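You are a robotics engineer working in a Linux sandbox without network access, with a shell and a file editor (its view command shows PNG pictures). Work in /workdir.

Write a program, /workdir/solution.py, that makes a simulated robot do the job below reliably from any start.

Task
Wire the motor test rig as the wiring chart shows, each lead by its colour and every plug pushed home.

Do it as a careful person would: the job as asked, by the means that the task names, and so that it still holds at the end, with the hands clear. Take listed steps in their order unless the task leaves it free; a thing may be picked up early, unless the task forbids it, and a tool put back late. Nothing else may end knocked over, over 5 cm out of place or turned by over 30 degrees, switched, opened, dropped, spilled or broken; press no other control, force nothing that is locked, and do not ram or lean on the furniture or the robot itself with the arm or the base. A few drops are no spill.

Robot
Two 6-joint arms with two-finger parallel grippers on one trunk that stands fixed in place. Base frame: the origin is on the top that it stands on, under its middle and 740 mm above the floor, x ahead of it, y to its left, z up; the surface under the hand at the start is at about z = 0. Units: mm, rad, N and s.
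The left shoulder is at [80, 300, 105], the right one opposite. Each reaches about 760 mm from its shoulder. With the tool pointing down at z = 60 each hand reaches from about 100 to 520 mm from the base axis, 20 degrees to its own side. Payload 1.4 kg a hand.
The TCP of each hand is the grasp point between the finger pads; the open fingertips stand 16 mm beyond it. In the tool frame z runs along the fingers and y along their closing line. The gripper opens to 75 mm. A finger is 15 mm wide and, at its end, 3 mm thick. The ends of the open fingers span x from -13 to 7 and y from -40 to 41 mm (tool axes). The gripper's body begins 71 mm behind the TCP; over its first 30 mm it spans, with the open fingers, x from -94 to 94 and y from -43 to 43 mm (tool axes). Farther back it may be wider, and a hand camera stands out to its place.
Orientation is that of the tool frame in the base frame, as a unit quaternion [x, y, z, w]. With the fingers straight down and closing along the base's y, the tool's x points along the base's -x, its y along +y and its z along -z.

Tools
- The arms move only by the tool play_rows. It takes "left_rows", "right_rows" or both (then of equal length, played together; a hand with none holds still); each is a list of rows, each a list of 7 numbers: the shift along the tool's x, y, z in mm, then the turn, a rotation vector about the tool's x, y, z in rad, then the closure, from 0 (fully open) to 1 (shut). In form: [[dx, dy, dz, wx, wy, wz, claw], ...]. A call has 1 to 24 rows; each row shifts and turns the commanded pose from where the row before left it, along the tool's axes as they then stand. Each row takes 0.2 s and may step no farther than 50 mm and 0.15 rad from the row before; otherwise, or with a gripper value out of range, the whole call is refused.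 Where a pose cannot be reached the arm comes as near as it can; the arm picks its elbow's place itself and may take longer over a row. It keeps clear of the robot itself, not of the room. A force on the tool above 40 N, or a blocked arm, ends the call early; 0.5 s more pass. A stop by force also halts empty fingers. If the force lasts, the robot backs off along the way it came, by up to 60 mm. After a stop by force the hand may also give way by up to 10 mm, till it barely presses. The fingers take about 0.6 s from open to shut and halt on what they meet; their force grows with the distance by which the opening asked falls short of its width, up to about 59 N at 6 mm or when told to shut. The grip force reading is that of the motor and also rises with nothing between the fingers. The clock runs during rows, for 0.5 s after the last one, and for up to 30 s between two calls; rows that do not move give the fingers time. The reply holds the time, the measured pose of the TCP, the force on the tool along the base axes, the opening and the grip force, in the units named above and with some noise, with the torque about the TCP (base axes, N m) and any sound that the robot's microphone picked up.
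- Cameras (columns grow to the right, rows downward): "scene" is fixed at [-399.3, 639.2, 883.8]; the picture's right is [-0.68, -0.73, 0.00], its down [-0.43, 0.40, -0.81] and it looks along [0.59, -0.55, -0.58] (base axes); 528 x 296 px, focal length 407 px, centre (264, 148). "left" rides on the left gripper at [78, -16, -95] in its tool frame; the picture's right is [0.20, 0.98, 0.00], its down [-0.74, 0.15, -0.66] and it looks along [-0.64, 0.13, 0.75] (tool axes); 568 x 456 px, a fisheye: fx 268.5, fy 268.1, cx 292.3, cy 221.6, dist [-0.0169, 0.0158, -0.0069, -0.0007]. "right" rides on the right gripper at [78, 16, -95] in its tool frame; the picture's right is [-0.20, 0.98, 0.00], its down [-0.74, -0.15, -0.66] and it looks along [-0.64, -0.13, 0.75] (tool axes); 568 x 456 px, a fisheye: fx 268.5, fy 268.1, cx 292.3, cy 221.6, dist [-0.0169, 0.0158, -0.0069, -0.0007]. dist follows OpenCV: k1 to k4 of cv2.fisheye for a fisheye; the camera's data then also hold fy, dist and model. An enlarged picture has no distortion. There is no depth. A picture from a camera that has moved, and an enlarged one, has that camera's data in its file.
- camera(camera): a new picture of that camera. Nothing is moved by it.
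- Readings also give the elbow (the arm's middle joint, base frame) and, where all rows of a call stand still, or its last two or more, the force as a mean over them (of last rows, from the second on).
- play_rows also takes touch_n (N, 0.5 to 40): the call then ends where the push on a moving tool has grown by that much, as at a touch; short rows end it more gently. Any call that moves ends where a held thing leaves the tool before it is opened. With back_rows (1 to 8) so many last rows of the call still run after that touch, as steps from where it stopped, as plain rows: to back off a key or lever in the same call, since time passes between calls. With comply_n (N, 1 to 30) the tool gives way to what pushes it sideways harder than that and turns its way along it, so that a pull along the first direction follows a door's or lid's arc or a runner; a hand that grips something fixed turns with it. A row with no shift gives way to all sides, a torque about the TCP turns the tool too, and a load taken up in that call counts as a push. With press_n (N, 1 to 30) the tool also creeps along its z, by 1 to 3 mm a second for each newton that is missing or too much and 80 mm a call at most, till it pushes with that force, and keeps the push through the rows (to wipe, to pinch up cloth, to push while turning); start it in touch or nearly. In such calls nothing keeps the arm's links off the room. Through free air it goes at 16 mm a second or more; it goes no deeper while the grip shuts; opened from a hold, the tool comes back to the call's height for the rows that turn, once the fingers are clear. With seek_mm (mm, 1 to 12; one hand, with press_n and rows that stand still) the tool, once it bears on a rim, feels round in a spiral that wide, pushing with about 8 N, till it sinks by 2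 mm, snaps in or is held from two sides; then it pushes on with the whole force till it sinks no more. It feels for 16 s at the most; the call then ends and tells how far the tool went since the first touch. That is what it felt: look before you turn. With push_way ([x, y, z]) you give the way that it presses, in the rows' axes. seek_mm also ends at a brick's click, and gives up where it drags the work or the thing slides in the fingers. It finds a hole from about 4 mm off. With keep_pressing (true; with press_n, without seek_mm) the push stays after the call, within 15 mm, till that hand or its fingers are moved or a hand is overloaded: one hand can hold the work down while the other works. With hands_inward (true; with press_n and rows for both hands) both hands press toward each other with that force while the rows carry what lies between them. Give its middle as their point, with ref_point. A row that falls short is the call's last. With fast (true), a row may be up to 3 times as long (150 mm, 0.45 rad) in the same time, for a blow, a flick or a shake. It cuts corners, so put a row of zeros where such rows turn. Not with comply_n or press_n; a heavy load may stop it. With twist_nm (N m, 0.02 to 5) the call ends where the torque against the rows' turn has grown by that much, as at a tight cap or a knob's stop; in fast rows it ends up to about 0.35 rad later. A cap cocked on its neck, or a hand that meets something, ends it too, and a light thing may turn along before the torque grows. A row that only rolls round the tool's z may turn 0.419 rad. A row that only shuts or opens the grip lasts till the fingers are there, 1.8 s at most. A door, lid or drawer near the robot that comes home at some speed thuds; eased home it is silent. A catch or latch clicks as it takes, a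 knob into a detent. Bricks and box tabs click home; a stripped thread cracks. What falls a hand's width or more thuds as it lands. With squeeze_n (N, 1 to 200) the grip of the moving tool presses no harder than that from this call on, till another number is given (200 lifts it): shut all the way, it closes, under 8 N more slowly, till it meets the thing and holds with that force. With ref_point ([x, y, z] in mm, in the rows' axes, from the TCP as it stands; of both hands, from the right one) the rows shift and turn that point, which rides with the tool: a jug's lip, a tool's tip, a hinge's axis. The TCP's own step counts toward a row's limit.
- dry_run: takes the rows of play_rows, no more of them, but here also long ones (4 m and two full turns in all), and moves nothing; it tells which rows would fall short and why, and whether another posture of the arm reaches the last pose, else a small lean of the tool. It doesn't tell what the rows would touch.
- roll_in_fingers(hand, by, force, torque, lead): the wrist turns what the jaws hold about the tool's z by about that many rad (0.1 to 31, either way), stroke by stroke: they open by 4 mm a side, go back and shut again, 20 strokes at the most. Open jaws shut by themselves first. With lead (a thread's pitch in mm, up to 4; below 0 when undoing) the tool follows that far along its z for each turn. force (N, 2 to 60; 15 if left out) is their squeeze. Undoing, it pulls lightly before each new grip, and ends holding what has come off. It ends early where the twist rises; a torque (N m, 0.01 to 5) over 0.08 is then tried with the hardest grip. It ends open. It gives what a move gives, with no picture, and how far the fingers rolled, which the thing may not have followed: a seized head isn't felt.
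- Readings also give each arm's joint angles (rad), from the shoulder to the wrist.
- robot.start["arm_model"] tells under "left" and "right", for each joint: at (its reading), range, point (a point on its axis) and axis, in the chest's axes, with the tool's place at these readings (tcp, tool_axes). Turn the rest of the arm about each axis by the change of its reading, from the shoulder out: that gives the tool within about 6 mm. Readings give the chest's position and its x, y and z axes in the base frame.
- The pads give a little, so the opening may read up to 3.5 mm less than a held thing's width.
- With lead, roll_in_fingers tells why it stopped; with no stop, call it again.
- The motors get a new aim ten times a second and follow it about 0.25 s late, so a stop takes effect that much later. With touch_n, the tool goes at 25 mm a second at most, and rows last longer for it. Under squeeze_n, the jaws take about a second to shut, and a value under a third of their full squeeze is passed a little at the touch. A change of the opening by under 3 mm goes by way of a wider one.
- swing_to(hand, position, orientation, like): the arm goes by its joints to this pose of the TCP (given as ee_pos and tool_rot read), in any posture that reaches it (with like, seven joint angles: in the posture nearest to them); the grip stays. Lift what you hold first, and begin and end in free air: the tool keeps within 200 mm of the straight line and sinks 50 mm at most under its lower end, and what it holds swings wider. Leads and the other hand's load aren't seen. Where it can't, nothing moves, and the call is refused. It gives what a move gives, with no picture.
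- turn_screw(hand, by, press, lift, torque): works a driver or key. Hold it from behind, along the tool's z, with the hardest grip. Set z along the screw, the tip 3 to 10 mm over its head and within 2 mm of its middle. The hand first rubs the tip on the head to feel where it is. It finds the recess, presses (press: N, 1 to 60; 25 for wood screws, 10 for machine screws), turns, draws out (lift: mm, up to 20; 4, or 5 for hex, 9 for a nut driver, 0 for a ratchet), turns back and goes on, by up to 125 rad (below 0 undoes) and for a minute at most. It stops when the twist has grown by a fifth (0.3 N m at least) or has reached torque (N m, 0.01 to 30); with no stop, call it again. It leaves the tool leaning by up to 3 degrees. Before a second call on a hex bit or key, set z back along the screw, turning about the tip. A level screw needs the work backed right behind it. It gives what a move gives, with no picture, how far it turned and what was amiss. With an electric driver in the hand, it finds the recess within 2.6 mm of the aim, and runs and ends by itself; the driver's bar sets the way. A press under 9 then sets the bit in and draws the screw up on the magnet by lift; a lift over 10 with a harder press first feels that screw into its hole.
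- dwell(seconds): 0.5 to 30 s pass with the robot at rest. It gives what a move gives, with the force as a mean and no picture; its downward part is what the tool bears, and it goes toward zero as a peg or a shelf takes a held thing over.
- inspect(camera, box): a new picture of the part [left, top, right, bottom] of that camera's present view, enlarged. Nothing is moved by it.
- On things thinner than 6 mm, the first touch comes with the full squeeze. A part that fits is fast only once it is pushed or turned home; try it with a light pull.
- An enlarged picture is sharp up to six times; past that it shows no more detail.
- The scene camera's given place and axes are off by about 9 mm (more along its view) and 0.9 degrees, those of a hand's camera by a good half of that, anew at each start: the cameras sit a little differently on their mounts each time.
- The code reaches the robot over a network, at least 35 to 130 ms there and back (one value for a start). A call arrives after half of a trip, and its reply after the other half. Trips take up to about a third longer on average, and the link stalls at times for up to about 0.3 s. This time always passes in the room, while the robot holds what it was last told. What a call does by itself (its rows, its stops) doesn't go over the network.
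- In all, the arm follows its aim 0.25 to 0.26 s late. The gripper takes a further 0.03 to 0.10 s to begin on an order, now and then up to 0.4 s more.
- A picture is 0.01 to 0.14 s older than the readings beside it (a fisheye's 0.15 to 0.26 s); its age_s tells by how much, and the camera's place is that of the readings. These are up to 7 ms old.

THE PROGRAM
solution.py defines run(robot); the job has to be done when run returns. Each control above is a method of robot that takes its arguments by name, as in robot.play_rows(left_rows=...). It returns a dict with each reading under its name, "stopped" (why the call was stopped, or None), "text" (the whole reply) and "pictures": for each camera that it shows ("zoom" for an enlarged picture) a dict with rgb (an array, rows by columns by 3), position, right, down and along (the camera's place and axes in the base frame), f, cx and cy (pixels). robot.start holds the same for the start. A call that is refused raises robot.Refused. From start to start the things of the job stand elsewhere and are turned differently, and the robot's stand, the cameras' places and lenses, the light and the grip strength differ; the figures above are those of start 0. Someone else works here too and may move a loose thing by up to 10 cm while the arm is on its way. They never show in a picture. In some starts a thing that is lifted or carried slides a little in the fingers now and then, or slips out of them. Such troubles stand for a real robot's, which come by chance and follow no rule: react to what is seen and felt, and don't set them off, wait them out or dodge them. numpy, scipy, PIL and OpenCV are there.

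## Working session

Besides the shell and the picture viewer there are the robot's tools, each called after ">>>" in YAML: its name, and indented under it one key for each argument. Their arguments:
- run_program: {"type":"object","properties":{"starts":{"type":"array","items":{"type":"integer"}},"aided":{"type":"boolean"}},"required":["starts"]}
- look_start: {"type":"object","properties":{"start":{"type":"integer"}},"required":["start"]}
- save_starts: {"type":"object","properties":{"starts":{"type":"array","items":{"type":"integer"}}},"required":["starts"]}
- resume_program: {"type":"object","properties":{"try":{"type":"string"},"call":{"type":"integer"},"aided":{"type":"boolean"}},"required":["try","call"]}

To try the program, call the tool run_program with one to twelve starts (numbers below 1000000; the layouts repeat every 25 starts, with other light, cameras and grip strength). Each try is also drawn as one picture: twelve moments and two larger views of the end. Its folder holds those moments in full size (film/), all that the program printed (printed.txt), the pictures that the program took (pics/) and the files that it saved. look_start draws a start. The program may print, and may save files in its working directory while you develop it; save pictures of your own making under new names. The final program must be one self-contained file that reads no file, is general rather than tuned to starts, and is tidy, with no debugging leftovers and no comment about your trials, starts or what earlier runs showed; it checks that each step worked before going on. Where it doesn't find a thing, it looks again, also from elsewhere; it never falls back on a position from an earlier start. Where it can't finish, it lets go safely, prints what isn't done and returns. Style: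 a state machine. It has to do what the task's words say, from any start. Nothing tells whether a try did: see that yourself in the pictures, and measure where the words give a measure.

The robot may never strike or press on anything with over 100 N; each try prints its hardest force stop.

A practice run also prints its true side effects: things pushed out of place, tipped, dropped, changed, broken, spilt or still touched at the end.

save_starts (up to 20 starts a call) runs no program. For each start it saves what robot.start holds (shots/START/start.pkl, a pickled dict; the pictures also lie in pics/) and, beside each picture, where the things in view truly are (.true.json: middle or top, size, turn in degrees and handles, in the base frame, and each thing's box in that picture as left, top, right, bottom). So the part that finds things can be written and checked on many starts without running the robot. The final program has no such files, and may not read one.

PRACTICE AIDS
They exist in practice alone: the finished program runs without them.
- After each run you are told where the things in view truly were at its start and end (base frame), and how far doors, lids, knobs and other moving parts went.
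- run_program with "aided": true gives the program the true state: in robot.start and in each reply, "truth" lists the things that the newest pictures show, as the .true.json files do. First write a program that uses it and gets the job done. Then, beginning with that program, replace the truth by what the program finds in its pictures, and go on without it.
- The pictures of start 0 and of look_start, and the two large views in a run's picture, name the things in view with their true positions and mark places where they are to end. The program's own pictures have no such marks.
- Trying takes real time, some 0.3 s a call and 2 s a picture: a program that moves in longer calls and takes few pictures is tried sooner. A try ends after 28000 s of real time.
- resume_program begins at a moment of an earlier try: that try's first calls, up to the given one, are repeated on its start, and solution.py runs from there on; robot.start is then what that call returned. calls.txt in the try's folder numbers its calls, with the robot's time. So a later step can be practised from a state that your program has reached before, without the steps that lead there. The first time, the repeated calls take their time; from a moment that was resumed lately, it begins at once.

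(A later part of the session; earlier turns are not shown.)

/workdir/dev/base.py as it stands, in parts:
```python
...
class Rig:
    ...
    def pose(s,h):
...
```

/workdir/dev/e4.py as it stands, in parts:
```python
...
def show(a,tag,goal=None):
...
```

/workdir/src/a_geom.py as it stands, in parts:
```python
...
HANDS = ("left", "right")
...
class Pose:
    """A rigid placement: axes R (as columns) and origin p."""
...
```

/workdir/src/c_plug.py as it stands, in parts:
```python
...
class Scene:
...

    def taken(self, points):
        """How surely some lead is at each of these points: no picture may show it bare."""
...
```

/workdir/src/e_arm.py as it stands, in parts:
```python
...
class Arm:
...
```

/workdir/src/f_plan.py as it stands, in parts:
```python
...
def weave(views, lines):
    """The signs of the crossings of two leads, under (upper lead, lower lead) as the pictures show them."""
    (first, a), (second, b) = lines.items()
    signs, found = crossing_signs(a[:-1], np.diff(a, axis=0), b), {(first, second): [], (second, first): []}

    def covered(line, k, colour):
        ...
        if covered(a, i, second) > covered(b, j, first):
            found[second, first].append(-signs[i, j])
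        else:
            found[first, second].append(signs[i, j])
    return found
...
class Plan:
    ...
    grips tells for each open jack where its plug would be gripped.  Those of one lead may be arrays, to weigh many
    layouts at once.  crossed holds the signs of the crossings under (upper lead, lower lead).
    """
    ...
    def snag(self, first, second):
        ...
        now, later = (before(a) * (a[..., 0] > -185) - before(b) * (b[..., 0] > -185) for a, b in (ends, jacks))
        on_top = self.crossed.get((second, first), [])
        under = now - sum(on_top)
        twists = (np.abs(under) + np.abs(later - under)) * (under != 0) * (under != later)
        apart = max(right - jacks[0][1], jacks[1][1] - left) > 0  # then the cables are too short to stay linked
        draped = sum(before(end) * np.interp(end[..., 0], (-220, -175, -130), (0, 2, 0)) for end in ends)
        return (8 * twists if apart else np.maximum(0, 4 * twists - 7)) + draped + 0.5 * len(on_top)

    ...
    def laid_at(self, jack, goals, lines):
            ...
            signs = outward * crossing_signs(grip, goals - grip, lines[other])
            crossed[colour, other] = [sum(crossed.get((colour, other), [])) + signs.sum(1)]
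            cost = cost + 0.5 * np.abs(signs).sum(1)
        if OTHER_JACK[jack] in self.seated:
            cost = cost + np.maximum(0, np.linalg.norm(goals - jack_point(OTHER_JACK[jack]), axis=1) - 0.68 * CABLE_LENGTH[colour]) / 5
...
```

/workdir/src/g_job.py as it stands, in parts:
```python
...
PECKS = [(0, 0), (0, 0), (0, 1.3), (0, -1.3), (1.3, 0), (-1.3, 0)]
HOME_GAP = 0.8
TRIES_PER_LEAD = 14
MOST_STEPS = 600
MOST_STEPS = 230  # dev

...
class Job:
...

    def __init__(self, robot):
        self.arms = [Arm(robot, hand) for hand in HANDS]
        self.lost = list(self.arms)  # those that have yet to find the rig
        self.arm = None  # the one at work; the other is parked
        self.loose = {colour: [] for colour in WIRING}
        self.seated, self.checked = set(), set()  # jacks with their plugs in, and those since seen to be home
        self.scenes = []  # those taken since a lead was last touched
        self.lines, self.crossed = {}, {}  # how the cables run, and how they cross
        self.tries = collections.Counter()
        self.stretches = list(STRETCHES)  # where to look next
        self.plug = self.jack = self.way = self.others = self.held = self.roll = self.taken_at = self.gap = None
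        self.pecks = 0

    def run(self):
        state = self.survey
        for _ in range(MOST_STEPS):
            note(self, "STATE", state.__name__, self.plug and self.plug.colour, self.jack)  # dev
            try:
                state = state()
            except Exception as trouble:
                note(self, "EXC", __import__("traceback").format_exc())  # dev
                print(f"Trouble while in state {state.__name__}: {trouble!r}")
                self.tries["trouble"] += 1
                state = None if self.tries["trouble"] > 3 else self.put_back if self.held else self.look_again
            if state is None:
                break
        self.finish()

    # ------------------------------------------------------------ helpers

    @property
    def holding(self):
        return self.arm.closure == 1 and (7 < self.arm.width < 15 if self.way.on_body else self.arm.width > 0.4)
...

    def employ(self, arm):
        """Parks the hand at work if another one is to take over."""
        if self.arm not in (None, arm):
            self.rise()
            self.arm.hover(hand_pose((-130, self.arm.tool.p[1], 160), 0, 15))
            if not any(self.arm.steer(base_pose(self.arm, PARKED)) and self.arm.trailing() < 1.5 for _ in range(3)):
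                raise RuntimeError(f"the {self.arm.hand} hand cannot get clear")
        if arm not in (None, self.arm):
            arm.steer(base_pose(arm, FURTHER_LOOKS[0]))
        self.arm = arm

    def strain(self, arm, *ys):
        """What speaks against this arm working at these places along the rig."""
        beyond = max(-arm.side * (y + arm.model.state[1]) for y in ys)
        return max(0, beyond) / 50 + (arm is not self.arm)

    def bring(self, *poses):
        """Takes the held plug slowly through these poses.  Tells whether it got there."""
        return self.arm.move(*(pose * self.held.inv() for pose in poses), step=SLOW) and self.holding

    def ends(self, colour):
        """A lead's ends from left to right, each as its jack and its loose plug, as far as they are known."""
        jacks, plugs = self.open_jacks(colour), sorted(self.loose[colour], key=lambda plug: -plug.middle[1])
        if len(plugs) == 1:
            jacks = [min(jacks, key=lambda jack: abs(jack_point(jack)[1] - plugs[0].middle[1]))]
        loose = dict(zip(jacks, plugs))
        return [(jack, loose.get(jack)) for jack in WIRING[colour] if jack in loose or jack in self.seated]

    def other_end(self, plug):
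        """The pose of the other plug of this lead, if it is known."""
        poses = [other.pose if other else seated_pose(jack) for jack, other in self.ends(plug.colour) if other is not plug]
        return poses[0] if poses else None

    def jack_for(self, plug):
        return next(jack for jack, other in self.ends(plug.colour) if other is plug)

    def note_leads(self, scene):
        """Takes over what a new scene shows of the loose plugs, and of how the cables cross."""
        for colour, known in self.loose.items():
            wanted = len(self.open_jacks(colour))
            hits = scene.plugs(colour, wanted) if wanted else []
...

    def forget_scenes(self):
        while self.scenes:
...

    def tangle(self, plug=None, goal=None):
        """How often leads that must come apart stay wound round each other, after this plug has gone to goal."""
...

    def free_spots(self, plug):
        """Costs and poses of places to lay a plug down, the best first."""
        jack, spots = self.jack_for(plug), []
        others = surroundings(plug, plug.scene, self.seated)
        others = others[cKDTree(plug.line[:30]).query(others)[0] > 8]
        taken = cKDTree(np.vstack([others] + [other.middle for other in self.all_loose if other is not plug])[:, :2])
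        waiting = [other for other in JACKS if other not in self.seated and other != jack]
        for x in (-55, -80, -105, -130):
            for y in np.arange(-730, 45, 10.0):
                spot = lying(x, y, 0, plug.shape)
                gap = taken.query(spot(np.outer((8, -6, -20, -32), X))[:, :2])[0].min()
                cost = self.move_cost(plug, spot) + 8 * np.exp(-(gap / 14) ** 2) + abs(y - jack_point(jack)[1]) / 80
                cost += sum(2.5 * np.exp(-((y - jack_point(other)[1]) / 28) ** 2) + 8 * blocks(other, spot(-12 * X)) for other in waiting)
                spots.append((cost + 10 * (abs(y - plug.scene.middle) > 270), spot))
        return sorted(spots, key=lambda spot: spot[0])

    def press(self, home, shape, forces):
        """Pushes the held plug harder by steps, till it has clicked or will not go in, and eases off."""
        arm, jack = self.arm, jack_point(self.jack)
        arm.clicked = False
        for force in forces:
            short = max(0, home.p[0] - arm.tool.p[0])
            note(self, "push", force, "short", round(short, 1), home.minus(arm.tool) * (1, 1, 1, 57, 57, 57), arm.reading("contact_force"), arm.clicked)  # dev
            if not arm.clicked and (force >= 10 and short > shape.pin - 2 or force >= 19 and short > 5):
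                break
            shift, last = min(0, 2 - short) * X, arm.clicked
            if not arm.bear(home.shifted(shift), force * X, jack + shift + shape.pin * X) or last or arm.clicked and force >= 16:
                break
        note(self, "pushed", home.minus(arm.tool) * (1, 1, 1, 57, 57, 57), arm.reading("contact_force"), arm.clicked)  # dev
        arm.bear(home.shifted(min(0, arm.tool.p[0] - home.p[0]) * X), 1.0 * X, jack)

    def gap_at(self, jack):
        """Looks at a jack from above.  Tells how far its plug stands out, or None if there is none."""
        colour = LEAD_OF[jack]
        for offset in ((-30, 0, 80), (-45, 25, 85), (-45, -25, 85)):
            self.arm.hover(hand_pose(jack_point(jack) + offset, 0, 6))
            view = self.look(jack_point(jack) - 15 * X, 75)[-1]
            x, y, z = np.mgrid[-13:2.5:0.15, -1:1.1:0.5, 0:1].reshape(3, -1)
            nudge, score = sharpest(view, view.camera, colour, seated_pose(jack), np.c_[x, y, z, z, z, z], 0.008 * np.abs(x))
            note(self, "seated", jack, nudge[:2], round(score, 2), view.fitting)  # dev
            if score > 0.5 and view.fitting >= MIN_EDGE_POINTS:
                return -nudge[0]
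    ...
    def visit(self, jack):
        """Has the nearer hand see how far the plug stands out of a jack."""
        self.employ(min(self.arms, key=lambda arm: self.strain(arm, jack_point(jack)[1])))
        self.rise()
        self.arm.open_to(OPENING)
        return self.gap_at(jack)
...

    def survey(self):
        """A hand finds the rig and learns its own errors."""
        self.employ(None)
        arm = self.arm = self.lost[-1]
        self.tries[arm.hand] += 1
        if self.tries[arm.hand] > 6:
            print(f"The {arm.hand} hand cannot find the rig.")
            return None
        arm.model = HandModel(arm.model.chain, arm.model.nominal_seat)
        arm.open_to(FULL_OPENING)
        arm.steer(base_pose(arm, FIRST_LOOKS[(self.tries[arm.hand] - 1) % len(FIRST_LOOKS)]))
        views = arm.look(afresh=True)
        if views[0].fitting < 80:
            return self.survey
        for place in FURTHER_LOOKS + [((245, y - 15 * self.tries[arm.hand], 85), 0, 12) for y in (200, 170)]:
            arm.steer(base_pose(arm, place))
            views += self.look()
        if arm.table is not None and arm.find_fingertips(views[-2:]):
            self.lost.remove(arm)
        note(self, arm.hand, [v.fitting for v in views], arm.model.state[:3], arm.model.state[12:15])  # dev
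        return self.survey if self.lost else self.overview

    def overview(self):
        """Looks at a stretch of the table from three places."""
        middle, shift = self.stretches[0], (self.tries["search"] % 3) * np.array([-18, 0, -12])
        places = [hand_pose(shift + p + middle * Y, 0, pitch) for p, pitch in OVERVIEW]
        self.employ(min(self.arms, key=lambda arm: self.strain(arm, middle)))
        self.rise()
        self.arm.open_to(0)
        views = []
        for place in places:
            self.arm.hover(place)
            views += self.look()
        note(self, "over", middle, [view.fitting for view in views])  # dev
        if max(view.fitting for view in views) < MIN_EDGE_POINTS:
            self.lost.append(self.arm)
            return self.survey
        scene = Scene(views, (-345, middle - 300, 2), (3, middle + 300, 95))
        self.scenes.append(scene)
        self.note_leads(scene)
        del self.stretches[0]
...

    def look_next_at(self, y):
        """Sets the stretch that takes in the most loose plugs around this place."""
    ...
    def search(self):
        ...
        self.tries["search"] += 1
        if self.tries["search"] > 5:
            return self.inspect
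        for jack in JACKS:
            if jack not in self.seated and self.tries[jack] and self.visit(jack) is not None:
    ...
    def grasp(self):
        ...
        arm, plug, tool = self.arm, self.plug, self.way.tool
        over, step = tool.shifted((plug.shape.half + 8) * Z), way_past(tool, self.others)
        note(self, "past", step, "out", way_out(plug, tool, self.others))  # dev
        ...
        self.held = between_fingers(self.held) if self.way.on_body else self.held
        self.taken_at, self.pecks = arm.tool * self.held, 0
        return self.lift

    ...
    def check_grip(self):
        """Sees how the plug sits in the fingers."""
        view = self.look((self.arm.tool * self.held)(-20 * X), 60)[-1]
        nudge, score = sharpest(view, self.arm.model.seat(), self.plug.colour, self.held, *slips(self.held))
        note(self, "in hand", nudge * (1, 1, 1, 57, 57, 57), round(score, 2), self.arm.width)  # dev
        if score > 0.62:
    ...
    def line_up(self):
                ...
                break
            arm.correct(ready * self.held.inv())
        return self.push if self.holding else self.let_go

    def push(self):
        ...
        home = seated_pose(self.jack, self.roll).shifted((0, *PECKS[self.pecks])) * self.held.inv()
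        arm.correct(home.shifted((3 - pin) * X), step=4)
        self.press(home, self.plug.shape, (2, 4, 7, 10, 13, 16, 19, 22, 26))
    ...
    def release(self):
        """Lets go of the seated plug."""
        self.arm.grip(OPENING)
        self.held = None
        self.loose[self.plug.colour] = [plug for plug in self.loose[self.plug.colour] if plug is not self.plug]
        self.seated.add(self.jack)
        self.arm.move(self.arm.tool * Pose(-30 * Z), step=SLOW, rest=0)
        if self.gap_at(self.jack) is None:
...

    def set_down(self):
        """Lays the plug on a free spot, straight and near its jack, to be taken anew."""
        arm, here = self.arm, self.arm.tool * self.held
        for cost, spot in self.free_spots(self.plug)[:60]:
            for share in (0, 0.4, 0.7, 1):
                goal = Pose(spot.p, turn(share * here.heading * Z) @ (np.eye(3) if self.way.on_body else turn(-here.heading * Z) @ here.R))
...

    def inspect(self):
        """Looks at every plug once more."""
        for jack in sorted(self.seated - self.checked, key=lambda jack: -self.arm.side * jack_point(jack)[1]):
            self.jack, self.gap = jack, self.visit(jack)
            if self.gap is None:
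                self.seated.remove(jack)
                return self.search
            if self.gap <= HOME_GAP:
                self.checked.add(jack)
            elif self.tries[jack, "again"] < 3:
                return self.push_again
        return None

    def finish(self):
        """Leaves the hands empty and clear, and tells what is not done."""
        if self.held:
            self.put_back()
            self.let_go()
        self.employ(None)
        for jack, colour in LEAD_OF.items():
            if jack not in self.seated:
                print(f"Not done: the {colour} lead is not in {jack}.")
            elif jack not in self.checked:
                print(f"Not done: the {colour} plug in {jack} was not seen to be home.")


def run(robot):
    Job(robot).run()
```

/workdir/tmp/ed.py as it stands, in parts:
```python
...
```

```bash
cd /workdir && python3 - <<'E'
exec(open('/workdir/tmp/ed.py').read())
edit('f_plan',
 ('''    """The signs of the crossings of two leads, under (upper lead, lower lead) as the pictures show them."""''','''    """The sum of the signs of two leads' crossings and their number, under (upper lead, lower lead) as the pictures show."""'''),
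 ("""    signs, found = crossing_signs(a[:-1], np.diff(a, axis=0), b), {(first, second): [], (second, first): []}
""","""    signs, found = crossing_signs(a[:-1], np.diff(a, axis=0), b), {pair: np.zeros(2) for pair in itertools.permutations(lines)}
"""),
 ("found[second, first].append(-signs[i, j])","found[second, first] += -signs[i, j], 1"),
 ("found[first, second].append(signs[i, j])","found[first, second] += signs[i, j], 1"),
 ("crossed holds the signs of the crossings under (upper lead, lower lead).","crossed tells how the leads cross, as weave does."),
 ("""        on_top = self.crossed.get((second, first), [])
        under = now - sum(on_top)
""","""        over, count = self.crossed.get((second, first), (0, 0))
        under = now - over
"""),("0.5 * len(on_top)","0.5 * count"),
 ("""            crossed[colour, other] = [sum(crossed.get((colour, other), [])) + signs.sum(1)]
            cost = cost + 0.5 * np.abs(signs).sum(1)
""","""            over, count = crossed.get((colour, other), (0, 0))
            crossed[colour, other] = over + signs.sum(1), count
            cost = cost + np.abs(signs).sum(1)
"""))
edit('g_job',
 ("HOME_GAP = 0.8","HOME_GAP = 1.2"),
 ("MOST_STEPS = 230  # dev","MOST_STEPS = 260  # dev"),
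 ("    def __init__(self, robot):","    # ------------------------------------------------------------ helpers",'''    def __init__(self, robot):
        self.arms = [Arm(robot, hand) for hand in HANDS]
        self.lost = list(self.arms)  # those that have yet to find the rig
        self.arm = None  # the one at work; the other is parked
        self.loose = {colour: [] for colour in WIRING}
        self.seated, self.checked = set(), set()  # jacks with their plugs in, and those since seen to be home
        self.scenes = []  # those taken since a lead was last touched
        self.lines, self.crossed = {}, {}  # how the cables run, and how they cross
        self.tries = collections.Counter()
        self.stretches = list(STRETCHES)  # where to look next
        self.plug = self.jack = self.way = self.others = self.held = self.roll = self.taken_at = self.gap = None
        self.pecks = 0

    def run(self):
        state = self.survey
        for _ in range(MOST_STEPS):
            note(self, "STATE", state.__name__, self.plug and self.plug.colour, self.jack)  # dev
            try:
                state = state()
            except Exception as trouble:
                note(self, "EXC", __import__("traceback").format_exc())  # dev
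                print(f"Trouble while in state {state.__name__}: {trouble!r}")
                self.tries["trouble"] += 1
                state = self.survey if self.lost else self.put_back if self.held else self.look_again
            if state is None or self.tries["trouble"] > 5:
                break
        try:
            self.withdraw()
        finally:
            self.report()

'''),
 ("    def employ(","    def forget_scenes(",'''    def employ(self, arm):
        """Parks the hand at work if another one is to take over."""
        if self.arm not in (None, arm):
            self.rise()
            x, y, _ = self.arm.read.p
            self.arm.steer(hand_pose((min(x, 300), y, 160), 0, 25), rest=0)
            if not self.arm.fly(base_pose(self.arm, PARKED)):
                raise RuntimeError(f"the {self.arm.hand} hand cannot get clear")
        if arm not in (None, self.arm):
            arm.fly(base_pose(arm, FURTHER_LOOKS[0]))
        self.arm = arm

    def strain(self, arm, *ys):
        """What speaks against this arm working at these places along the rig."""
        beyond = max(-arm.side * (y + arm.model.state[1]) for y in ys)
        return max(0, beyond) / 50 + max(0, beyond - 120) / 10 + (arm is not self.arm)

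    def employ_at(self, y):
        """Has the better placed hand stand ready, above the cables."""
        self.employ(min(self.arms, key=lambda arm: self.strain(arm, y)))
        self.rise()

    def bring(self, *poses):
        """Takes the held plug slowly through these poses.  Tells whether it got there."""
        return self.arm.move(*(pose * self.held.inv() for pose in poses), step=SLOW) and self.holding

    def plugs_by_jack(self):
        """The loose plugs that are known, each under the jack that it is meant for."""
        found = {}
        for colour, plugs in self.loose.items():
            jacks, plugs = self.open_jacks(colour), sorted(plugs, key=lambda plug: -plug.middle[1])
            if len(plugs) == 1:
                jacks.sort(key=lambda jack: abs(jack_point(jack)[1] - plugs[0].middle[1]))
            found.update(zip(jacks, plugs))
        return found

    def jack_for(self, plug):
        return next(jack for jack, other in self.plugs_by_jack().items() if other is plug)

    def plan(self):
        return Plan({jack: plug.middle for jack, plug in self.plugs_by_jack().items()}, self.seated, self.crossed)

    def note_plugs(self, scene):
        """Takes over the loose plugs that a new scene shows, and keeps those known elsewhere."""
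        for colour, known in self.loose.items():
            wanted = len(self.open_jacks(colour))
            hits = scene.plugs(colour, wanted) if wanted else []
            note(self, "seen", colour, [(round(float(s), 2), p.p.round(), round(np.degrees(p.heading)), round(np.degrees(p.slope))) for s, p in hits]) if hits else 0  # dev
            seen = [Plug(colour, pose, scene) for score, pose in hits if score > 0.45 and scene.spans(pose.p[1])]
            kept = [plug for plug in known if plug.scene in self.scenes or abs(plug.middle[1] - scene.middle) > HALF_STRETCH]
            self.loose[colour] = []
            for plug in sorted(seen[:wanted] + kept, key=lambda plug: (plug.scene not in self.scenes, abs(plug.middle[1] - plug.scene.middle))):
                if len(self.loose[colour]) < wanted and all(np.linalg.norm(plug.middle - other.middle) > 11 + 9 * (
                        plug.scene is not other.scene) for other in self.loose[colour]):
                    self.loose[colour].append(plug)

    def note_cables(self):
        """Follows the cables of the leads that are not done, and sees how they cross."""
        plugs, fresh = self.plugs_by_jack(), {}
        for colour, jacks in WIRING.items():
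            if self.loose[colour] and all(jack in plugs or jack in self.seated for jack in jacks):
                halves = [plugs.get(jack) or self.seated_plug(jack) for jack in jacks]
                left, right = (np.vstack([half.pose.p, half.line]) for half in halves)
                self.lines[colour] = np.vstack([left, right[::-1]])
                if all(half.scene in self.scenes and half.scene.spans(half.middle[1]) for half in halves):
                    fresh[colour] = self.lines[colour]
        for pair in itertools.combinations(fresh, 2):
            self.crossed |= weave([view for scene in self.scenes for view in scene.views], {colour: fresh[colour] for colour in pair})
        note(self, "crossed", {a[:3] + "/" + b[:3]: v.astype(int).tolist() for (a, b), v in self.crossed.items() if v[1]})  # dev

    def seated_plug(self, jack):
        return Plug(LEAD_OF[jack], seated_pose(jack), min(self.scenes, key=lambda scene: abs(scene.middle - jack_point(jack)[1])))

'''),
 ("    def tangle(","    def gap_at(",'''    def free_spots(self, plug):
        """Costs and poses of places to lay a plug down, the best first."""
        jack, others = self.jack_for(plug), surroundings(plug, plug.scene, self.seated)
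        others = others[cKDTree(plug.line[:30]).query(others)[0] > 8]
        taken = cKDTree(np.vstack([others] + [other.middle for other in self.all_loose if other is not plug])[:, :2])
        grips = np.mgrid[-175:-70:25.0, -730:45:10.0, 5:6].reshape(3, -1).T
        grips = grips[plug.scene.spans(grips[:, 1])]
        gaps = taken.query((grips[:, None] + np.outer((28, 14, 0, -12), X))[..., :2])[0].min(1)
        costs = self.plan().laid_at(jack, grips, self.lines) + 8 * np.exp(-(gaps / 14) ** 2)
        costs += np.abs(grips[:, 1] - jack_point(jack)[1]) / 150 + np.abs(grips[:, 0] + 100) / 60
        return [(costs[k], lying(grips[k, 0] + 20, grips[k, 1], 0, plug.shape)) for k in np.argsort(costs)[:60]]

    def press(self, home, shape, forces):
        """Pushes the held plug harder by steps, till it has clicked or will not go in, and eases off.  Tells whether it clicked."""
        arm, jack = self.arm, jack_point(self.jack)
        arm.heard.discard("snap")
        at_first, before = home.p[0] - arm.tool.p[0], 0
        for force in forces:
            short, clicked = home.p[0] - arm.tool.p[0], "snap" in arm.heard
            note(self, "push", force, "short", round(short, 1), home.minus(arm.tool) * (1, 1, 1, 57, 57, 57), arm.reading("contact_force"), clicked)  # dev
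            if not clicked and (before >= 7 and short > shape.pin - 1 or before >= 13 and at_first - short - FLEX * before < 1.5):
                break
            shift, before = min(0, 2 - short) * X, force
            if not arm.bear(home.shifted(shift), force * X, jack + shift + shape.pin * X) or clicked or "snap" in arm.heard and force >= 16:
                break
        note(self, "pushed", home.minus(arm.tool) * (1, 1, 1, 57, 57, 57), arm.reading("contact_force"), "snap" in arm.heard)  # dev
        arm.bear(home.shifted(min(0, arm.tool.p[0] - home.p[0] - FLEX * before) * X), 1.0 * X, jack)
        return "snap" in arm.heard

    def take_seated(self):
        """Grips the plug that stands in the jack.  Gives the tool's pose that has it home, or None."""
        arm, shape = self.arm, shape_of(LEAD_OF[self.jack])
        held = grip_at(Pose(jack_point(self.jack) + (6 - shape.body) * X), 33, 0).inv() * seated_pose(self.jack)
        self.roll = way_in(arm, held, self.jack, self.seated) or 0
        home = seated_pose(self.jack, self.roll) * held.inv()
        tool = home.shifted(-max(0, self.gap) * X)
        arm.open_to(OPENING)
        arm.move(tool * Pose(-35 * Z))
        self.look(jack_point(self.jack), 110)
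        if arm.correct(tool * Pose(-12 * Z), step=6) and arm.correct(tool, step=5) and arm.correct(tool) and arm.grip(0) and 7 < arm.width < 15:
            note(self, "took", tool.minus(arm.tool) * (1, 1, 1, 57, 57, 57), arm.width)  # dev
            return home
        return None

    def leave_seated(self):
        self.arm.let_loose(OPENING)
        self.arm.move(self.arm.tool * Pose(-30 * Z), step=SLOW, rest=0)

'''),
 ("            if score > 0.5 and view.fitting >= MIN_EDGE_POINTS:","            if score > 0.5:"),
 ("""        self.employ(min(self.arms, key=lambda arm: self.strain(arm, jack_point(jack)[1])))
        self.rise()
""","""        self.employ_at(jack_point(jack)[1])
"""),
 ("    def survey(","    def look_next_at(",'''    def survey(self):
        """A hand finds the rig and learns its own errors."""
        arm = self.lost[-1]
        self.tries[arm.hand] += 1
        if self.tries[arm.hand] > 6:
            print(f"The {arm.hand} hand cannot find the rig.")
            return None
        self.employ(arm)
        arm.model = HandModel(arm.model.chain, arm.model.nominal_seat)
        arm.open_to(FULL_OPENING)
        arm.fly(base_pose(arm, FIRST_LOOKS[(self.tries[arm.hand] - 1) % len(FIRST_LOOKS)]))
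        views = arm.look(afresh=True)
        if views[0].fitting < 80:
            return self.survey
        for place in FURTHER_LOOKS + [((245, y - 15 * self.tries[arm.hand], 85), 0, 12) for y in (200, 170)]:
            arm.fly(base_pose(arm, place))
            views += self.look()
        arm.fly(arm.read.shifted(60 * Z))
        if arm.table is not None and arm.find_fingertips(views[-2:]):
            self.lost.remove(arm)
        note(self, arm.hand, [v.fitting for v in views], arm.model.state[:3], arm.model.state[12:15])  # dev
        return self.survey if self.lost else self.overview

    def overview(self):
        """Looks at a stretch of the table from three places."""
        middle, shift = self.stretches[0], (self.tries["search"] % 3) * np.array([-18, 0, -12])
        self.employ_at(middle)
        self.arm.open_to(0)
        views = []
        for place, pitch in OVERVIEW:
            self.arm.hover(hand_pose(shift + place + middle * Y, 0, pitch))
            views += self.look()
        note(self, "over", middle, [view.fitting for view in views])  # dev
        self.scenes.append(Scene(views, (-345, middle - 300, 2), (3, middle + 300, 95)))
        self.note_plugs(self.scenes[-1])
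        self.note_cables()
        del self.stretches[0]
        return self.overview if self.stretches else self.choose

    def options(self):
        """The costs of what could be done next: a plug, and the jack that it goes to or None if it is laid aside."""
        plan, options = self.plan(), []
        for jack, plug in self.plugs_by_jack().items():
            if self.tries[plug.colour] < TRIES_PER_LEAD:
                cost = 1.5 * (plug.scene not in self.scenes) + abs(plug.middle[1] - self.arm.tool.p[1]) / 300
                options.append((cost + plan.after(jack, plan.leads) - 3 * (OTHER_JACK[jack] in self.seated), jack, plug))
                options.append((cost + self.free_spots(plug)[0][0] + DETOUR * (1 + self.tries[plug.colour, "laid"] / 2), None, plug))
        return sorted(options, key=lambda option: option[0])

    def choose(self):
        """Picks the next plug, where it is to go, and the hand."""
        best, options = (np.inf,), self.options()
        note(self, "options", [(j and j[:1] + j[-2:], p.colour[:3], p.pose.p[:2].round().tolist(), round(float(c), 1)) for c, j, p in options[:5]])  # dev
        for cost, jack, plug in options:
            missed = 3 * self.tries[self.jack_for(plug), "missed"]
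            for arm in sorted(self.arms, key=lambda arm: arm is not self.arm):
                total = cost + missed + self.strain(arm, plug.middle[1], jack_point(jack)[1] if jack else plug.middle[1])
                if total < best[0] and (way := way_to_grasp(arm, plug, jack, self.seated, plug.scene)):
                    total += min(way.cost, 12 + 0.3 * way.cost)
                    note(self, "  way", plug.colour, jack, arm.hand, round(way.cost, 1), way.on_body, way.to_plug_in, round(total, 1))  # dev
                    best = min(best, (total, arm, jack, plug, way), key=lambda choice: choice[0])
            for above in self.seated:
                if exposure([above], plug.middle) > 0.3 and self.tries[above, "out"] < 3:
                    total = cost + 15 - 2 * exposure([above], plug.middle) + 4 * self.tries[above, "out"]
                    best = min(best, (total, None, above, plug, None), key=lambda choice: choice[0])
        if best[0] == np.inf:
            return self.search if len(self.seated) < len(JACKS) else self.inspect
        _, arm, self.jack, self.plug, self.way = best
        if self.plug.scene not in self.scenes or abs(self.plug.middle[1] - self.plug.scene.middle) > HALF_STRETCH:
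            self.look_next_at(self.plug.middle[1])
            return self.overview
        if not self.way:
            return self.unplug
        self.employ(arm)
        self.tries.update([self.plug.colour, self.jack_for(self.plug), (self.jack_for(self.plug), "missed")])
        return self.approach

'''),
 ("""        if self.tries["search"] > 5:
            return self.inspect
""","""        if self.tries["search"] > 6:
            return None
"""),
 ("way_past(tool, self.others)","way_past(tool, self.others, self.seated)"),
 ("""        self.taken_at, self.pecks = arm.tool * self.held, 0
""","""        self.taken_at, self.pecks, self.tries[self.jack_for(plug), "missed"] = arm.tool * self.held, 0, 0
"""),
 ('''        """Sees how the plug sits in the fingers."""
''','''        """Sees how the plug sits in the fingers."""
        if self.arm.unsure:
            self.arm.stand_free()
'''),
 ("""            arm.correct(ready * self.held.inv())
        return self.push if self.holding else self.let_go
""","""            arm.correct(ready * self.held.inv(), most=50)
        return self.put_back if miss > 4 or not self.holding else self.push
"""),
 ("        arm.correct(home.shifted((3 - pin) * X), step=4)","    def set_down(",'''        arm.correct(home.shifted((3 - pin) * X), step=4, most=50)
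        if self.press(home, self.plug.shape, (2, 4, 7, 10, 13, 16, 19, 22)):
            return self.release
        self.pecks += 1
        if not self.bring(seated_pose(self.jack, self.roll).shifted(-(pin + 12) * X), staged_pose(self.jack, self.roll)):
            return self.let_go
        return self.check_grip if self.pecks < len(PECKS) else self.set_down

    def release(self):
        """Lets go of the seated plug."""
        self.held = None
        self.loose[self.plug.colour].remove(self.plug)
        self.seated.add(self.jack)
        self.leave_seated()
        if self.gap_at(self.jack) is None:
            self.seated.remove(self.jack)
        return self.look_again

    def push_again(self):
        """Takes hold of a plug that stands out of its jack and pushes it home."""
        self.tries[self.jack, "again"] += 1
        if home := self.take_seated():
            self.press(home, shape_of(LEAD_OF[self.jack]), (7, 11, 16, 20))
        self.leave_seated()
        return self.inspect

    def unplug(self):
        """Draws out a plug that keeps the fingers from one that lies under it."""
        self.tries[self.jack, "out"] += 1
        self.plug, self.gap = self.seated_plug(self.jack), self.visit(self.jack)
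        arm, home = self.arm, self.gap is not None and self.take_seated()
        for force in (5, 9, 13, 17, 21, 25) if home else ():
            arm.bear(home.shifted(-3 * X), -force * X, jack_point(self.jack))
            note(self, "pull", force, home.minus(arm.tool) * (1, 1, 1, 57, 57, 57), arm.heard)  # dev
            if home.p[0] - arm.tool.p[0] > FLEX * force + 2.5:
                self.held, self.way = home.inv() * seated_pose(self.jack, self.roll), Grasp(0, home, True, False)
                self.taken_at = lying(-70, self.plug.middle[1], 0, self.plug.shape)
                self.seated.remove(self.jack)
                self.loose[self.plug.colour].append(self.plug)
                out = self.bring(seated_pose(self.jack, self.roll).shifted(-24 * X), seated_pose(self.jack).shifted((-55, 0, 20)))
                arm.heard.discard("pop")
                return self.set_down if out else self.put_back
        self.leave_seated()
        return self.look_again

'''),
 ("""        for cost, spot in self.free_spots(self.plug)[:60]:
""","""        self.tries[self.plug.colour, "laid"] += 1
        for cost, spot in self.free_spots(self.plug):
"""),
 ("""        self.arm.grip(OPENING)
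        self.held = None
        return self.look_again
""","""        self.held = None
        self.arm.let_loose(OPENING)
        return self.look_again
"""),
 ("""        self.checked = set()
        places = [plug.middle[1] for plug in self.all_loose]
        if not places:
            return self.search if len(self.seated) < len(JACKS) else self.inspect
""","""        self.checked = set()
        self.crossed = {pair: value for pair, value in self.crossed.items() if not self.plug or self.plug.colour not in pair}
        places = [plug.middle[1] for plug in self.all_loose]
        if len(self.seated) == len(JACKS) or "pop" in self.arm.heard:
            self.arm.heard.discard("pop")
            return self.inspect
        if not places:
            return self.search
"""),
 ("    def inspect(",None,'''    def inspect(self):
        """Looks at every plug that is in."""
        for jack in sorted(self.seated - self.checked, key=lambda jack: -self.arm.side * jack_point(jack)[1]):
            self.jack, self.gap = jack, self.visit(jack)
            if self.gap is None:
                self.seated.remove(jack)
            elif self.gap <= HOME_GAP:
                self.checked.add(jack)
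            elif self.tries[jack, "again"] < 3:
                return self.push_again
        return self.search if len(self.seated) < len(JACKS) else None

    # ------------------------------------------------------------ the end

    def withdraw(self):
        """Leaves the hands empty and clear."""
        if self.held:
            self.put_back()
            self.let_go()
        self.employ(None)

    def report(self):
        for jack, colour in LEAD_OF.items():
            if jack not in self.seated:
                print(f"Not done: the {colour} lead is not in {jack}.")
            elif jack not in self.checked:
                print(f"Not done: the {colour} plug in {jack} was not seen to be home.")


def run(robot):
    Job(robot).run()
'''))
edit('c_plug',("    def taken(self, points):",'''    def spans(self, y):
        return np.abs(y - self.middle) < 270

    def taken(self, points):'''))
E
grep -n "aim\b\|clicked\|trailing\|at_ease\|self.ends\|FAR_APART" src/*.py
cat > tmp/pl.py <<'E'
exec(open('/workdir/tmp/lib.py').read())
exec(open('/workdir/src/f_plan.py').read()); exec(open('/workdir/src/g_job.py').read())
V=os.environ.get('V')
def note(job,*a):
    if a[0] in('options','crossed') or V: print('  ',*a)
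class Rb: pass
for arg in sys.argv[1:]:
    run,n=arg.split(':'); n=int(n); run=run if '_' in run else '015_start'+run
    st,C=calls(run); rb=Rb(); rb.start=st; J=Job(rb); L=looks(run)
    for arm in J.arms: arm.model.state=[l for l in L if l['hand']==arm.hand and l['n']<max(n,45)][-1]['state']; arm.steer=lambda *a,**k:True; arm.fly=arm.steer
    N=[l.split() for l in open(f'runs/{run}/notes.txt')]; N=[w for w in N if len(w)>4 and w[0].isdigit()]
    O=[w for w in N if w[3]=='over']
    if n==0: O=O[:3]
    else: O=[w for w in O if int(w[0])<=n][-1:]
    J.seated={' '.join(w[6:8]) for w in N if w[3:5]==['STATE','release'] and int(w[0])<n}
    J.arm=J.arms[O[-1][2]=='r']; print(arg); t=time.time()
    for o in O:
        yc=float(o[4]); vs=[view_of(l) for l in [l for l in L if l['n']<=int(o[0])][-3:]]
        sc=Scene(vs,(-345,yc-300,2),(3,yc+300,95)); J.scenes.append(sc); J.note_plugs(sc)
    J.note_cables(); t=time.time()
    print('  ',' '.join(f"{p.colour[:3]}({p.pose.p[0]:.0f},{p.pose.p[1]:.0f})" for p in J.plugs_by_jack().values()))
    s=J.choose().__name__; print('  =>',s,J.plug.colour,J.jack,J.plug.pose.p.round(),J.way and (round(J.way.cost,1),J.way.on_body,J.way.to_plug_in),J.free_spots(J.plug)[0][1].p[:2] if not J.jack else '',f'{time.time()-t:.1f}s')
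    plan=J.plan(); leads=plan.leads; seq=[]
    while leads:
        c,j=min((float(STUCK*exposure(plan.taken(leads),g)+plan.after(j,leads)),j) for j,g in plan.grips.items() if LEAD_OF[j] in leads); leads=leads-{LEAD_OF[j]}; seq.append(f"{j[0]+j[-2:]} {c-plan.rest(leads):.1f}")
    print('   order',seq)
E
export OMP_NUM_THREADS=1; python3 tmp/pl.py 0:0 1:0 2:0 3:0 4:0 5:0 > tmp/o1.txt & python3 tmp/pl.py 6:0 7:0 8:0 9:0 10:0 11:0 > tmp/o2.txt; wait; cat tmp/o1.txt tmp/o2.txt
```

```text
src/e_arm.py:40:        self.slack = np.zeros(6)  # how far the command is kept beyond its aim, against friction, sag and load
src/e_arm.py:76:        for aim in aims:
src/e_arm.py:77:            way = aim.nudged(self.slack).minus(self.command)
src/e_arm.py:97:    def fly(self, aim):
src/e_arm.py:101:            self.steer(aim)
src/e_arm.py:104:            if extent(aim.minus(self.read)) < 15:
src/e_arm.py:111:            aim, q, short = self.model.reading_for(pose * Pose(R=turn(-np.radians(lean) * Y)), margin=0.1)
src/e_arm.py:113:                return self.fly(aim)
src/g_job.py:172:        """Pushes the held plug harder by steps, till it has clicked or will not go in, and eases off.  Tells whether it clicked."""
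src/g_job.py:177:            short, clicked = home.p[0] - arm.tool.p[0], "snap" in arm.heard
src/g_job.py:178:            note(self, "push", force, "short", round(short, 1), home.minus(arm.tool) * (1, 1, 1, 57, 57, 57), arm.reading("contact_force"), clicked)  # dev
src/g_job.py:179:            if not clicked and (before >= 7 and short > shape.pin - 1 or before >= 13 and at_first - short - FLEX * before < 1.5):
src/g_job.py:182:            if not arm.bear(home.shifted(shift), force * X, jack + shift + shape.pin * X) or clicked or "snap" in arm.heard and force >= 16:
0:0
   crossed {'red/bla': [0, 4], 'ora/blu': [1, 1], 'blu/ora': [1, 1], 'yel/gre': [0, 4]}
   red(-19,-111) red(-38,-168) bla(-98,37) bla(-92,-25) ora(-105,-209) ora(-90,-266) yel(-78,-603) yel(-77,-656) blu(-75,-352) blu(-86,-410) gre(-100,-476) gre(-70,-523)
   options [(None, 'ora', [-90.0, -266.0], 30.9), ('c A', 'yel', [-78.0, -603.0], 34.9), (None, 'blu', [-86.0, -410.0], 35.1), ('m 3', 'blu', [-86.0, -410.0], 35.1), ('c -', 'bla', [-92.0, -25.0], 36.3)]
  => approach orange None [ -90. -266.    6.] (np.float64(0.1), np.True_, False) [-130. -360.] 0.7s
   order ['c - 5.8', 'm 3 22.8', 'c A 2.2', 'm 2 0.4', 's + 1.4', 'tUT 2.1']
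1:0
   crossed {'yel/gre': [1, 3], 'gre/yel': [1, 1]}
   red(-57,-83) red(-59,-146) bla(-85,17) bla(-92,-43) ora(-21,-245) ora(-53,-295) yel(-13,-551) yel(-13,-611) blu(-96,-358) blu(-76,-415) gre(-85,-478) gre(-86,-526)
   options [(None, 'red', [-59.0, -146.0], 20.4), ('m 3', 'blu', [-76.0, -415.0], 20.6), (None, 'ora', [-53.0, -295.0], 20.6), ('tUT', 'ora', [-21.0, -245.0], 21.7), ('c -', 'bla', [-92.0, -43.0], 21.9)]
  => approach red None [ -59. -146.    6.] (np.float64(0.0), np.True_, False) [ -55. -160.] 0.5s
   order ['c - 2.8', 'm 3 0.8', 'c A 6.8', 's + 1.4', 'm 2 0.4', 'tUT 8.3']
2:0
   crossed {'ora/blu': [1, 1], 'blu/ora': [1, 3]}
   red(-34,-144) red(-40,-204) bla(-86,30) bla(-94,-29) ora(-97,-241) ora(-94,-295) yel(-50,-591) yel(-37,-647) blu(-17,-365) blu(-28,-424) gre(-70,-473) gre(-82,-532)
   options [(None, 'blu', [-28.0, -424.0], 36.1), (None, 'ora', [-94.0, -295.0], 36.2), (None, 'yel', [-37.0, -647.0], 36.4), (None, 'blu', [-17.0, -365.0], 38.9), (None, 'yel', [-50.0, -591.0], 38.9)]
  => approach orange None [ -94. -295.    6.] (np.float64(0.0), np.True_, False) [-105. -370.] 0.5s
   order ['c - 3.8', 'c + 1.3', 'm 3 22.3', 'c A 9.2', 'm 2 0.4', 'tUT 3.7']
3:0
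   crossed {'blu/gre': [-1, 1], 'gre/blu': [-1, 1]}
   red(-85,-107) red(-82,-167) bla(-17,-47) bla(-12,-107) ora(-92,-242) ora(-104,-301) yel(-124,-568) yel(-133,-628) blu(-17,-239) blu(-23,-298) gre(-57,-373) gre(-55,-433)
   options [(None, 'gre', [-55.0, -433.0], 20.9), ('c A', 'yel', [-124.0, -568.0], 21.1), ('m 2', 'gre', [-55.0, -433.0], 21.6), (None, 'yel', [-124.0, -568.0], 22.2), (None, 'blu', [-23.0, -298.0], 22.2)]
  => approach yellow controller A [-124. -568.    7.] (np.float64(0.0), np.True_, True)  0.5s
   order ['c A 0.8', 'm 2 7.5', 'c B 8.6', 'c + 1.4', 's - 0.3', 'tUT 2.4']
4:0
   crossed {}
   red(-117,-115) red(-120,-175) bla(-21,24) bla(-46,-30) ora(-46,-230) ora(-51,-290) yel(-73,-580) yel(-77,-640) blu(-27,-340) blu(-46,-397) gre(-101,-460) gre(-137,-509)
   options [('m 3', 'blu', [-46.0, -397.0], 14.1), ('tUT', 'ora', [-46.0, -230.0], 14.7), (None, 'gre', [-137.0, -509.0], 16.6), ('m 2', 'gre', [-137.0, -509.0], 16.9), (None, 'red', [-117.0, -115.0], 18.2)]
  => approach blue motor 3 [ -46. -397.    6.] (np.float64(0.0), np.True_, True)  0.6s
   order ['m 3 2.6', 'c A 3.2', 'm 2 0.9', 'tUT 1.8', 'c - 3.8', 'c + 1.4']
5:0
   crossed {}
   red(-89,-137) red(-110,-194) bla(-112,-27) bla(-148,-75) ora(-56,-249) ora(-85,-301) yel(-83,-595) yel(-79,-655) blu(-53,-335) blu(-46,-395) gre(-65,-488) gre(-54,-547)
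   options [(None, 'gre', [-54.0, -547.0], 19.8), (None, 'yel', [-83.0, -595.0], 20.1), ('m 2', 'gre', [-54.0, -547.0], 20.6), ('c C', 'gre', [-65.0, -488.0], 20.7), ('m 3', 'blu', [-46.0, -395.0], 21.0)]
  => approach green None [ -54. -547.    6.] (np.float64(0.0), np.True_, False) [ -55. -700.] 0.5s
   order ['c C 5.3', 'tUT 0.4', 'c - 1.2', 'c + 2.7', 'm 3 6.5', 'c A 4.4']
6:0
   crossed {}
   red(-29,-131) red(-43,-190) bla(-79,-6) bla(-91,-65) ora(-77,-237) ora(-45,-288) yel(-23,-553) yel(-34,-612) blu(-30,-338) blu(-14,-395) gre(-42,-454) gre(-42,-514)
   options [(None, 'ora', [-77.0, -237.0], 12.3), (None, 'red', [-29.0, -131.0], 12.5), ('m 3', 'blu', [-14.0, -395.0], 13.2), (None, 'ora', [-45.0, -288.0], 13.7), ('c +', 'red', [-43.0, -190.0], 13.9)]
  => approach orange None [ -77. -237.    6.] (np.float64(0.1), np.True_, False) [ -55. -230.] 0.8s
   order ['c + 1.3', 'tUT 7.7', 'c - 1.5', 'm 3 0.9', 'c A 0.7', 'm 2 0.5']
7:0
   crossed {'ora/blu': [-1, 1], 'yel/gre': [1, 3], 'gre/yel': [1, 1]}
   red(-109,-105) red(-77,-156) bla(-50,-4) bla(-31,-60) ora(-97,-241) ora(-90,-301) yel(-81,-575) yel(-105,-627) blu(-17,-316) blu(-42,-370) gre(-17,-449) gre(-20,-510)
   options [('m 2', 'gre', [-20.0, -510.0], 10.8), ('tUT', 'ora', [-97.0, -241.0], 11.2), ('c C', 'gre', [-17.0, -449.0], 11.3), ('c +', 'red', [-77.0, -156.0], 12.2), ('s +', 'red', [-109.0, -105.0], 12.5)]
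  => approach green motor 2 [ -20. -510.    6.] (np.float64(0.2), np.True_, True)  0.5s
   order ['m 2 1.9', 'tUT 1.5', 'c - 0.8', 'c + 1.6', 'm 3 3.3', 'c A 1.5']
8:0
   crossed {'gre/blu': [0, 4]}
   red(-88,-98) red(-114,-152) bla(-56,8) bla(-67,-51) ora(-52,-226) ora(-52,-286) yel(-52,-560) yel(-31,-616) blu(-34,-326) blu(-24,-386) gre(-120,-441) gre(-141,-499)
   options [('m 3', 'blu', [-24.0, -386.0], 19.0), ('tUT', 'ora', [-52.0, -226.0], 19.5), (None, 'yel', [-31.0, -616.0], 20.0), (None, 'blu', [-24.0, -386.0], 20.1), (None, 'gre', [-141.0, -499.0], 20.4)]
  => approach blue motor 3 [ -24. -386.    6.] (np.float64(1.0), np.True_, True)  0.6s
   order ['m 3 5.6', 'c A 7.1', 'm 2 1.1', 'tUT 1.5', 'c - 2.0', 's + 1.4']
9:0
   crossed {}
   red(-61,-90) red(-46,-148) bla(-58,15) bla(-57,-45) ora(-69,-241) ora(-61,-300) yel(-54,-548) yel(-54,-608) blu(-38,-354) blu(-38,-414) gre(-92,-452) gre(-84,-511)
   options [('m 3', 'blu', [-38.0, -414.0], 11.9), (None, 'red', [-46.0, -148.0], 12.3), ('tUT', 'ora', [-69.0, -241.0], 12.5), (None, 'red', [-61.0, -90.0], 12.8), (None, 'ora', [-61.0, -300.0], 14.2)]
  => approach blue motor 3 [ -38. -414.    6.] (np.float64(0.0), np.True_, True)  0.5s
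   order ['m 3 0.8', 'c A 0.7', 'm 2 0.4', 'tUT 1.5', 'c - 2.1', 's + 5.6']
10:0
   crossed {}
   red(-35,-94) red(-27,-153) bla(-109,-22) bla(-123,-81) ora(-59,-225) ora(-64,-285) yel(-27,-612) yel(-25,-668) blu(-93,-331) blu(-94,-392) gre(-57,-439) gre(-72,-497)
   options [('c A', 'yel', [-27.0, -612.0], 20.1), (None, 'red', [-27.0, -153.0], 20.3), ('tUT', 'ora', [-59.0, -225.0], 20.3), (None, 'blu', [-94.0, -392.0], 20.7), (None, 'red', [-35.0, -94.0], 21.1)]
  => approach red None [ -27. -153.    6.] (np.float64(0.0), np.True_, False) [ -80. -170.] 0.8s
   order ['c A 5.8', 'm 2 0.5', 'tUT 1.4', 'c - 1.0', 's + 5.5', 'm 3 5.3']
11:0
   crossed {}
   red(-148,-116) red(-115,-167) bla(-20,-32) bla(-10,-93) ora(-27,-239) ora(-38,-299) yel(-109,-564) yel(-86,-619) blu(-81,-351) blu(-92,-410) gre(-34,-467) gre(-47,-526)
   options [('m 3', 'blu', [-92.0, -410.0], 8.4), ('tUT', 'ora', [-27.0, -239.0], 8.9), (None, 'gre', [-34.0, -467.0], 12.9), (None, 'gre', [-47.0, -526.0], 13.0), ('c A', 'yel', [-109.0, -564.0], 13.2)]
  => approach blue motor 3 [ -92. -410.    6.] (np.float64(0.0), np.True_, True)  0.6s
   order ['m 3 1.3', 'c A 1.7', 'm 2 0.4', 'tUT 1.5', 'c + 0.6', 'c - 2.3']
```

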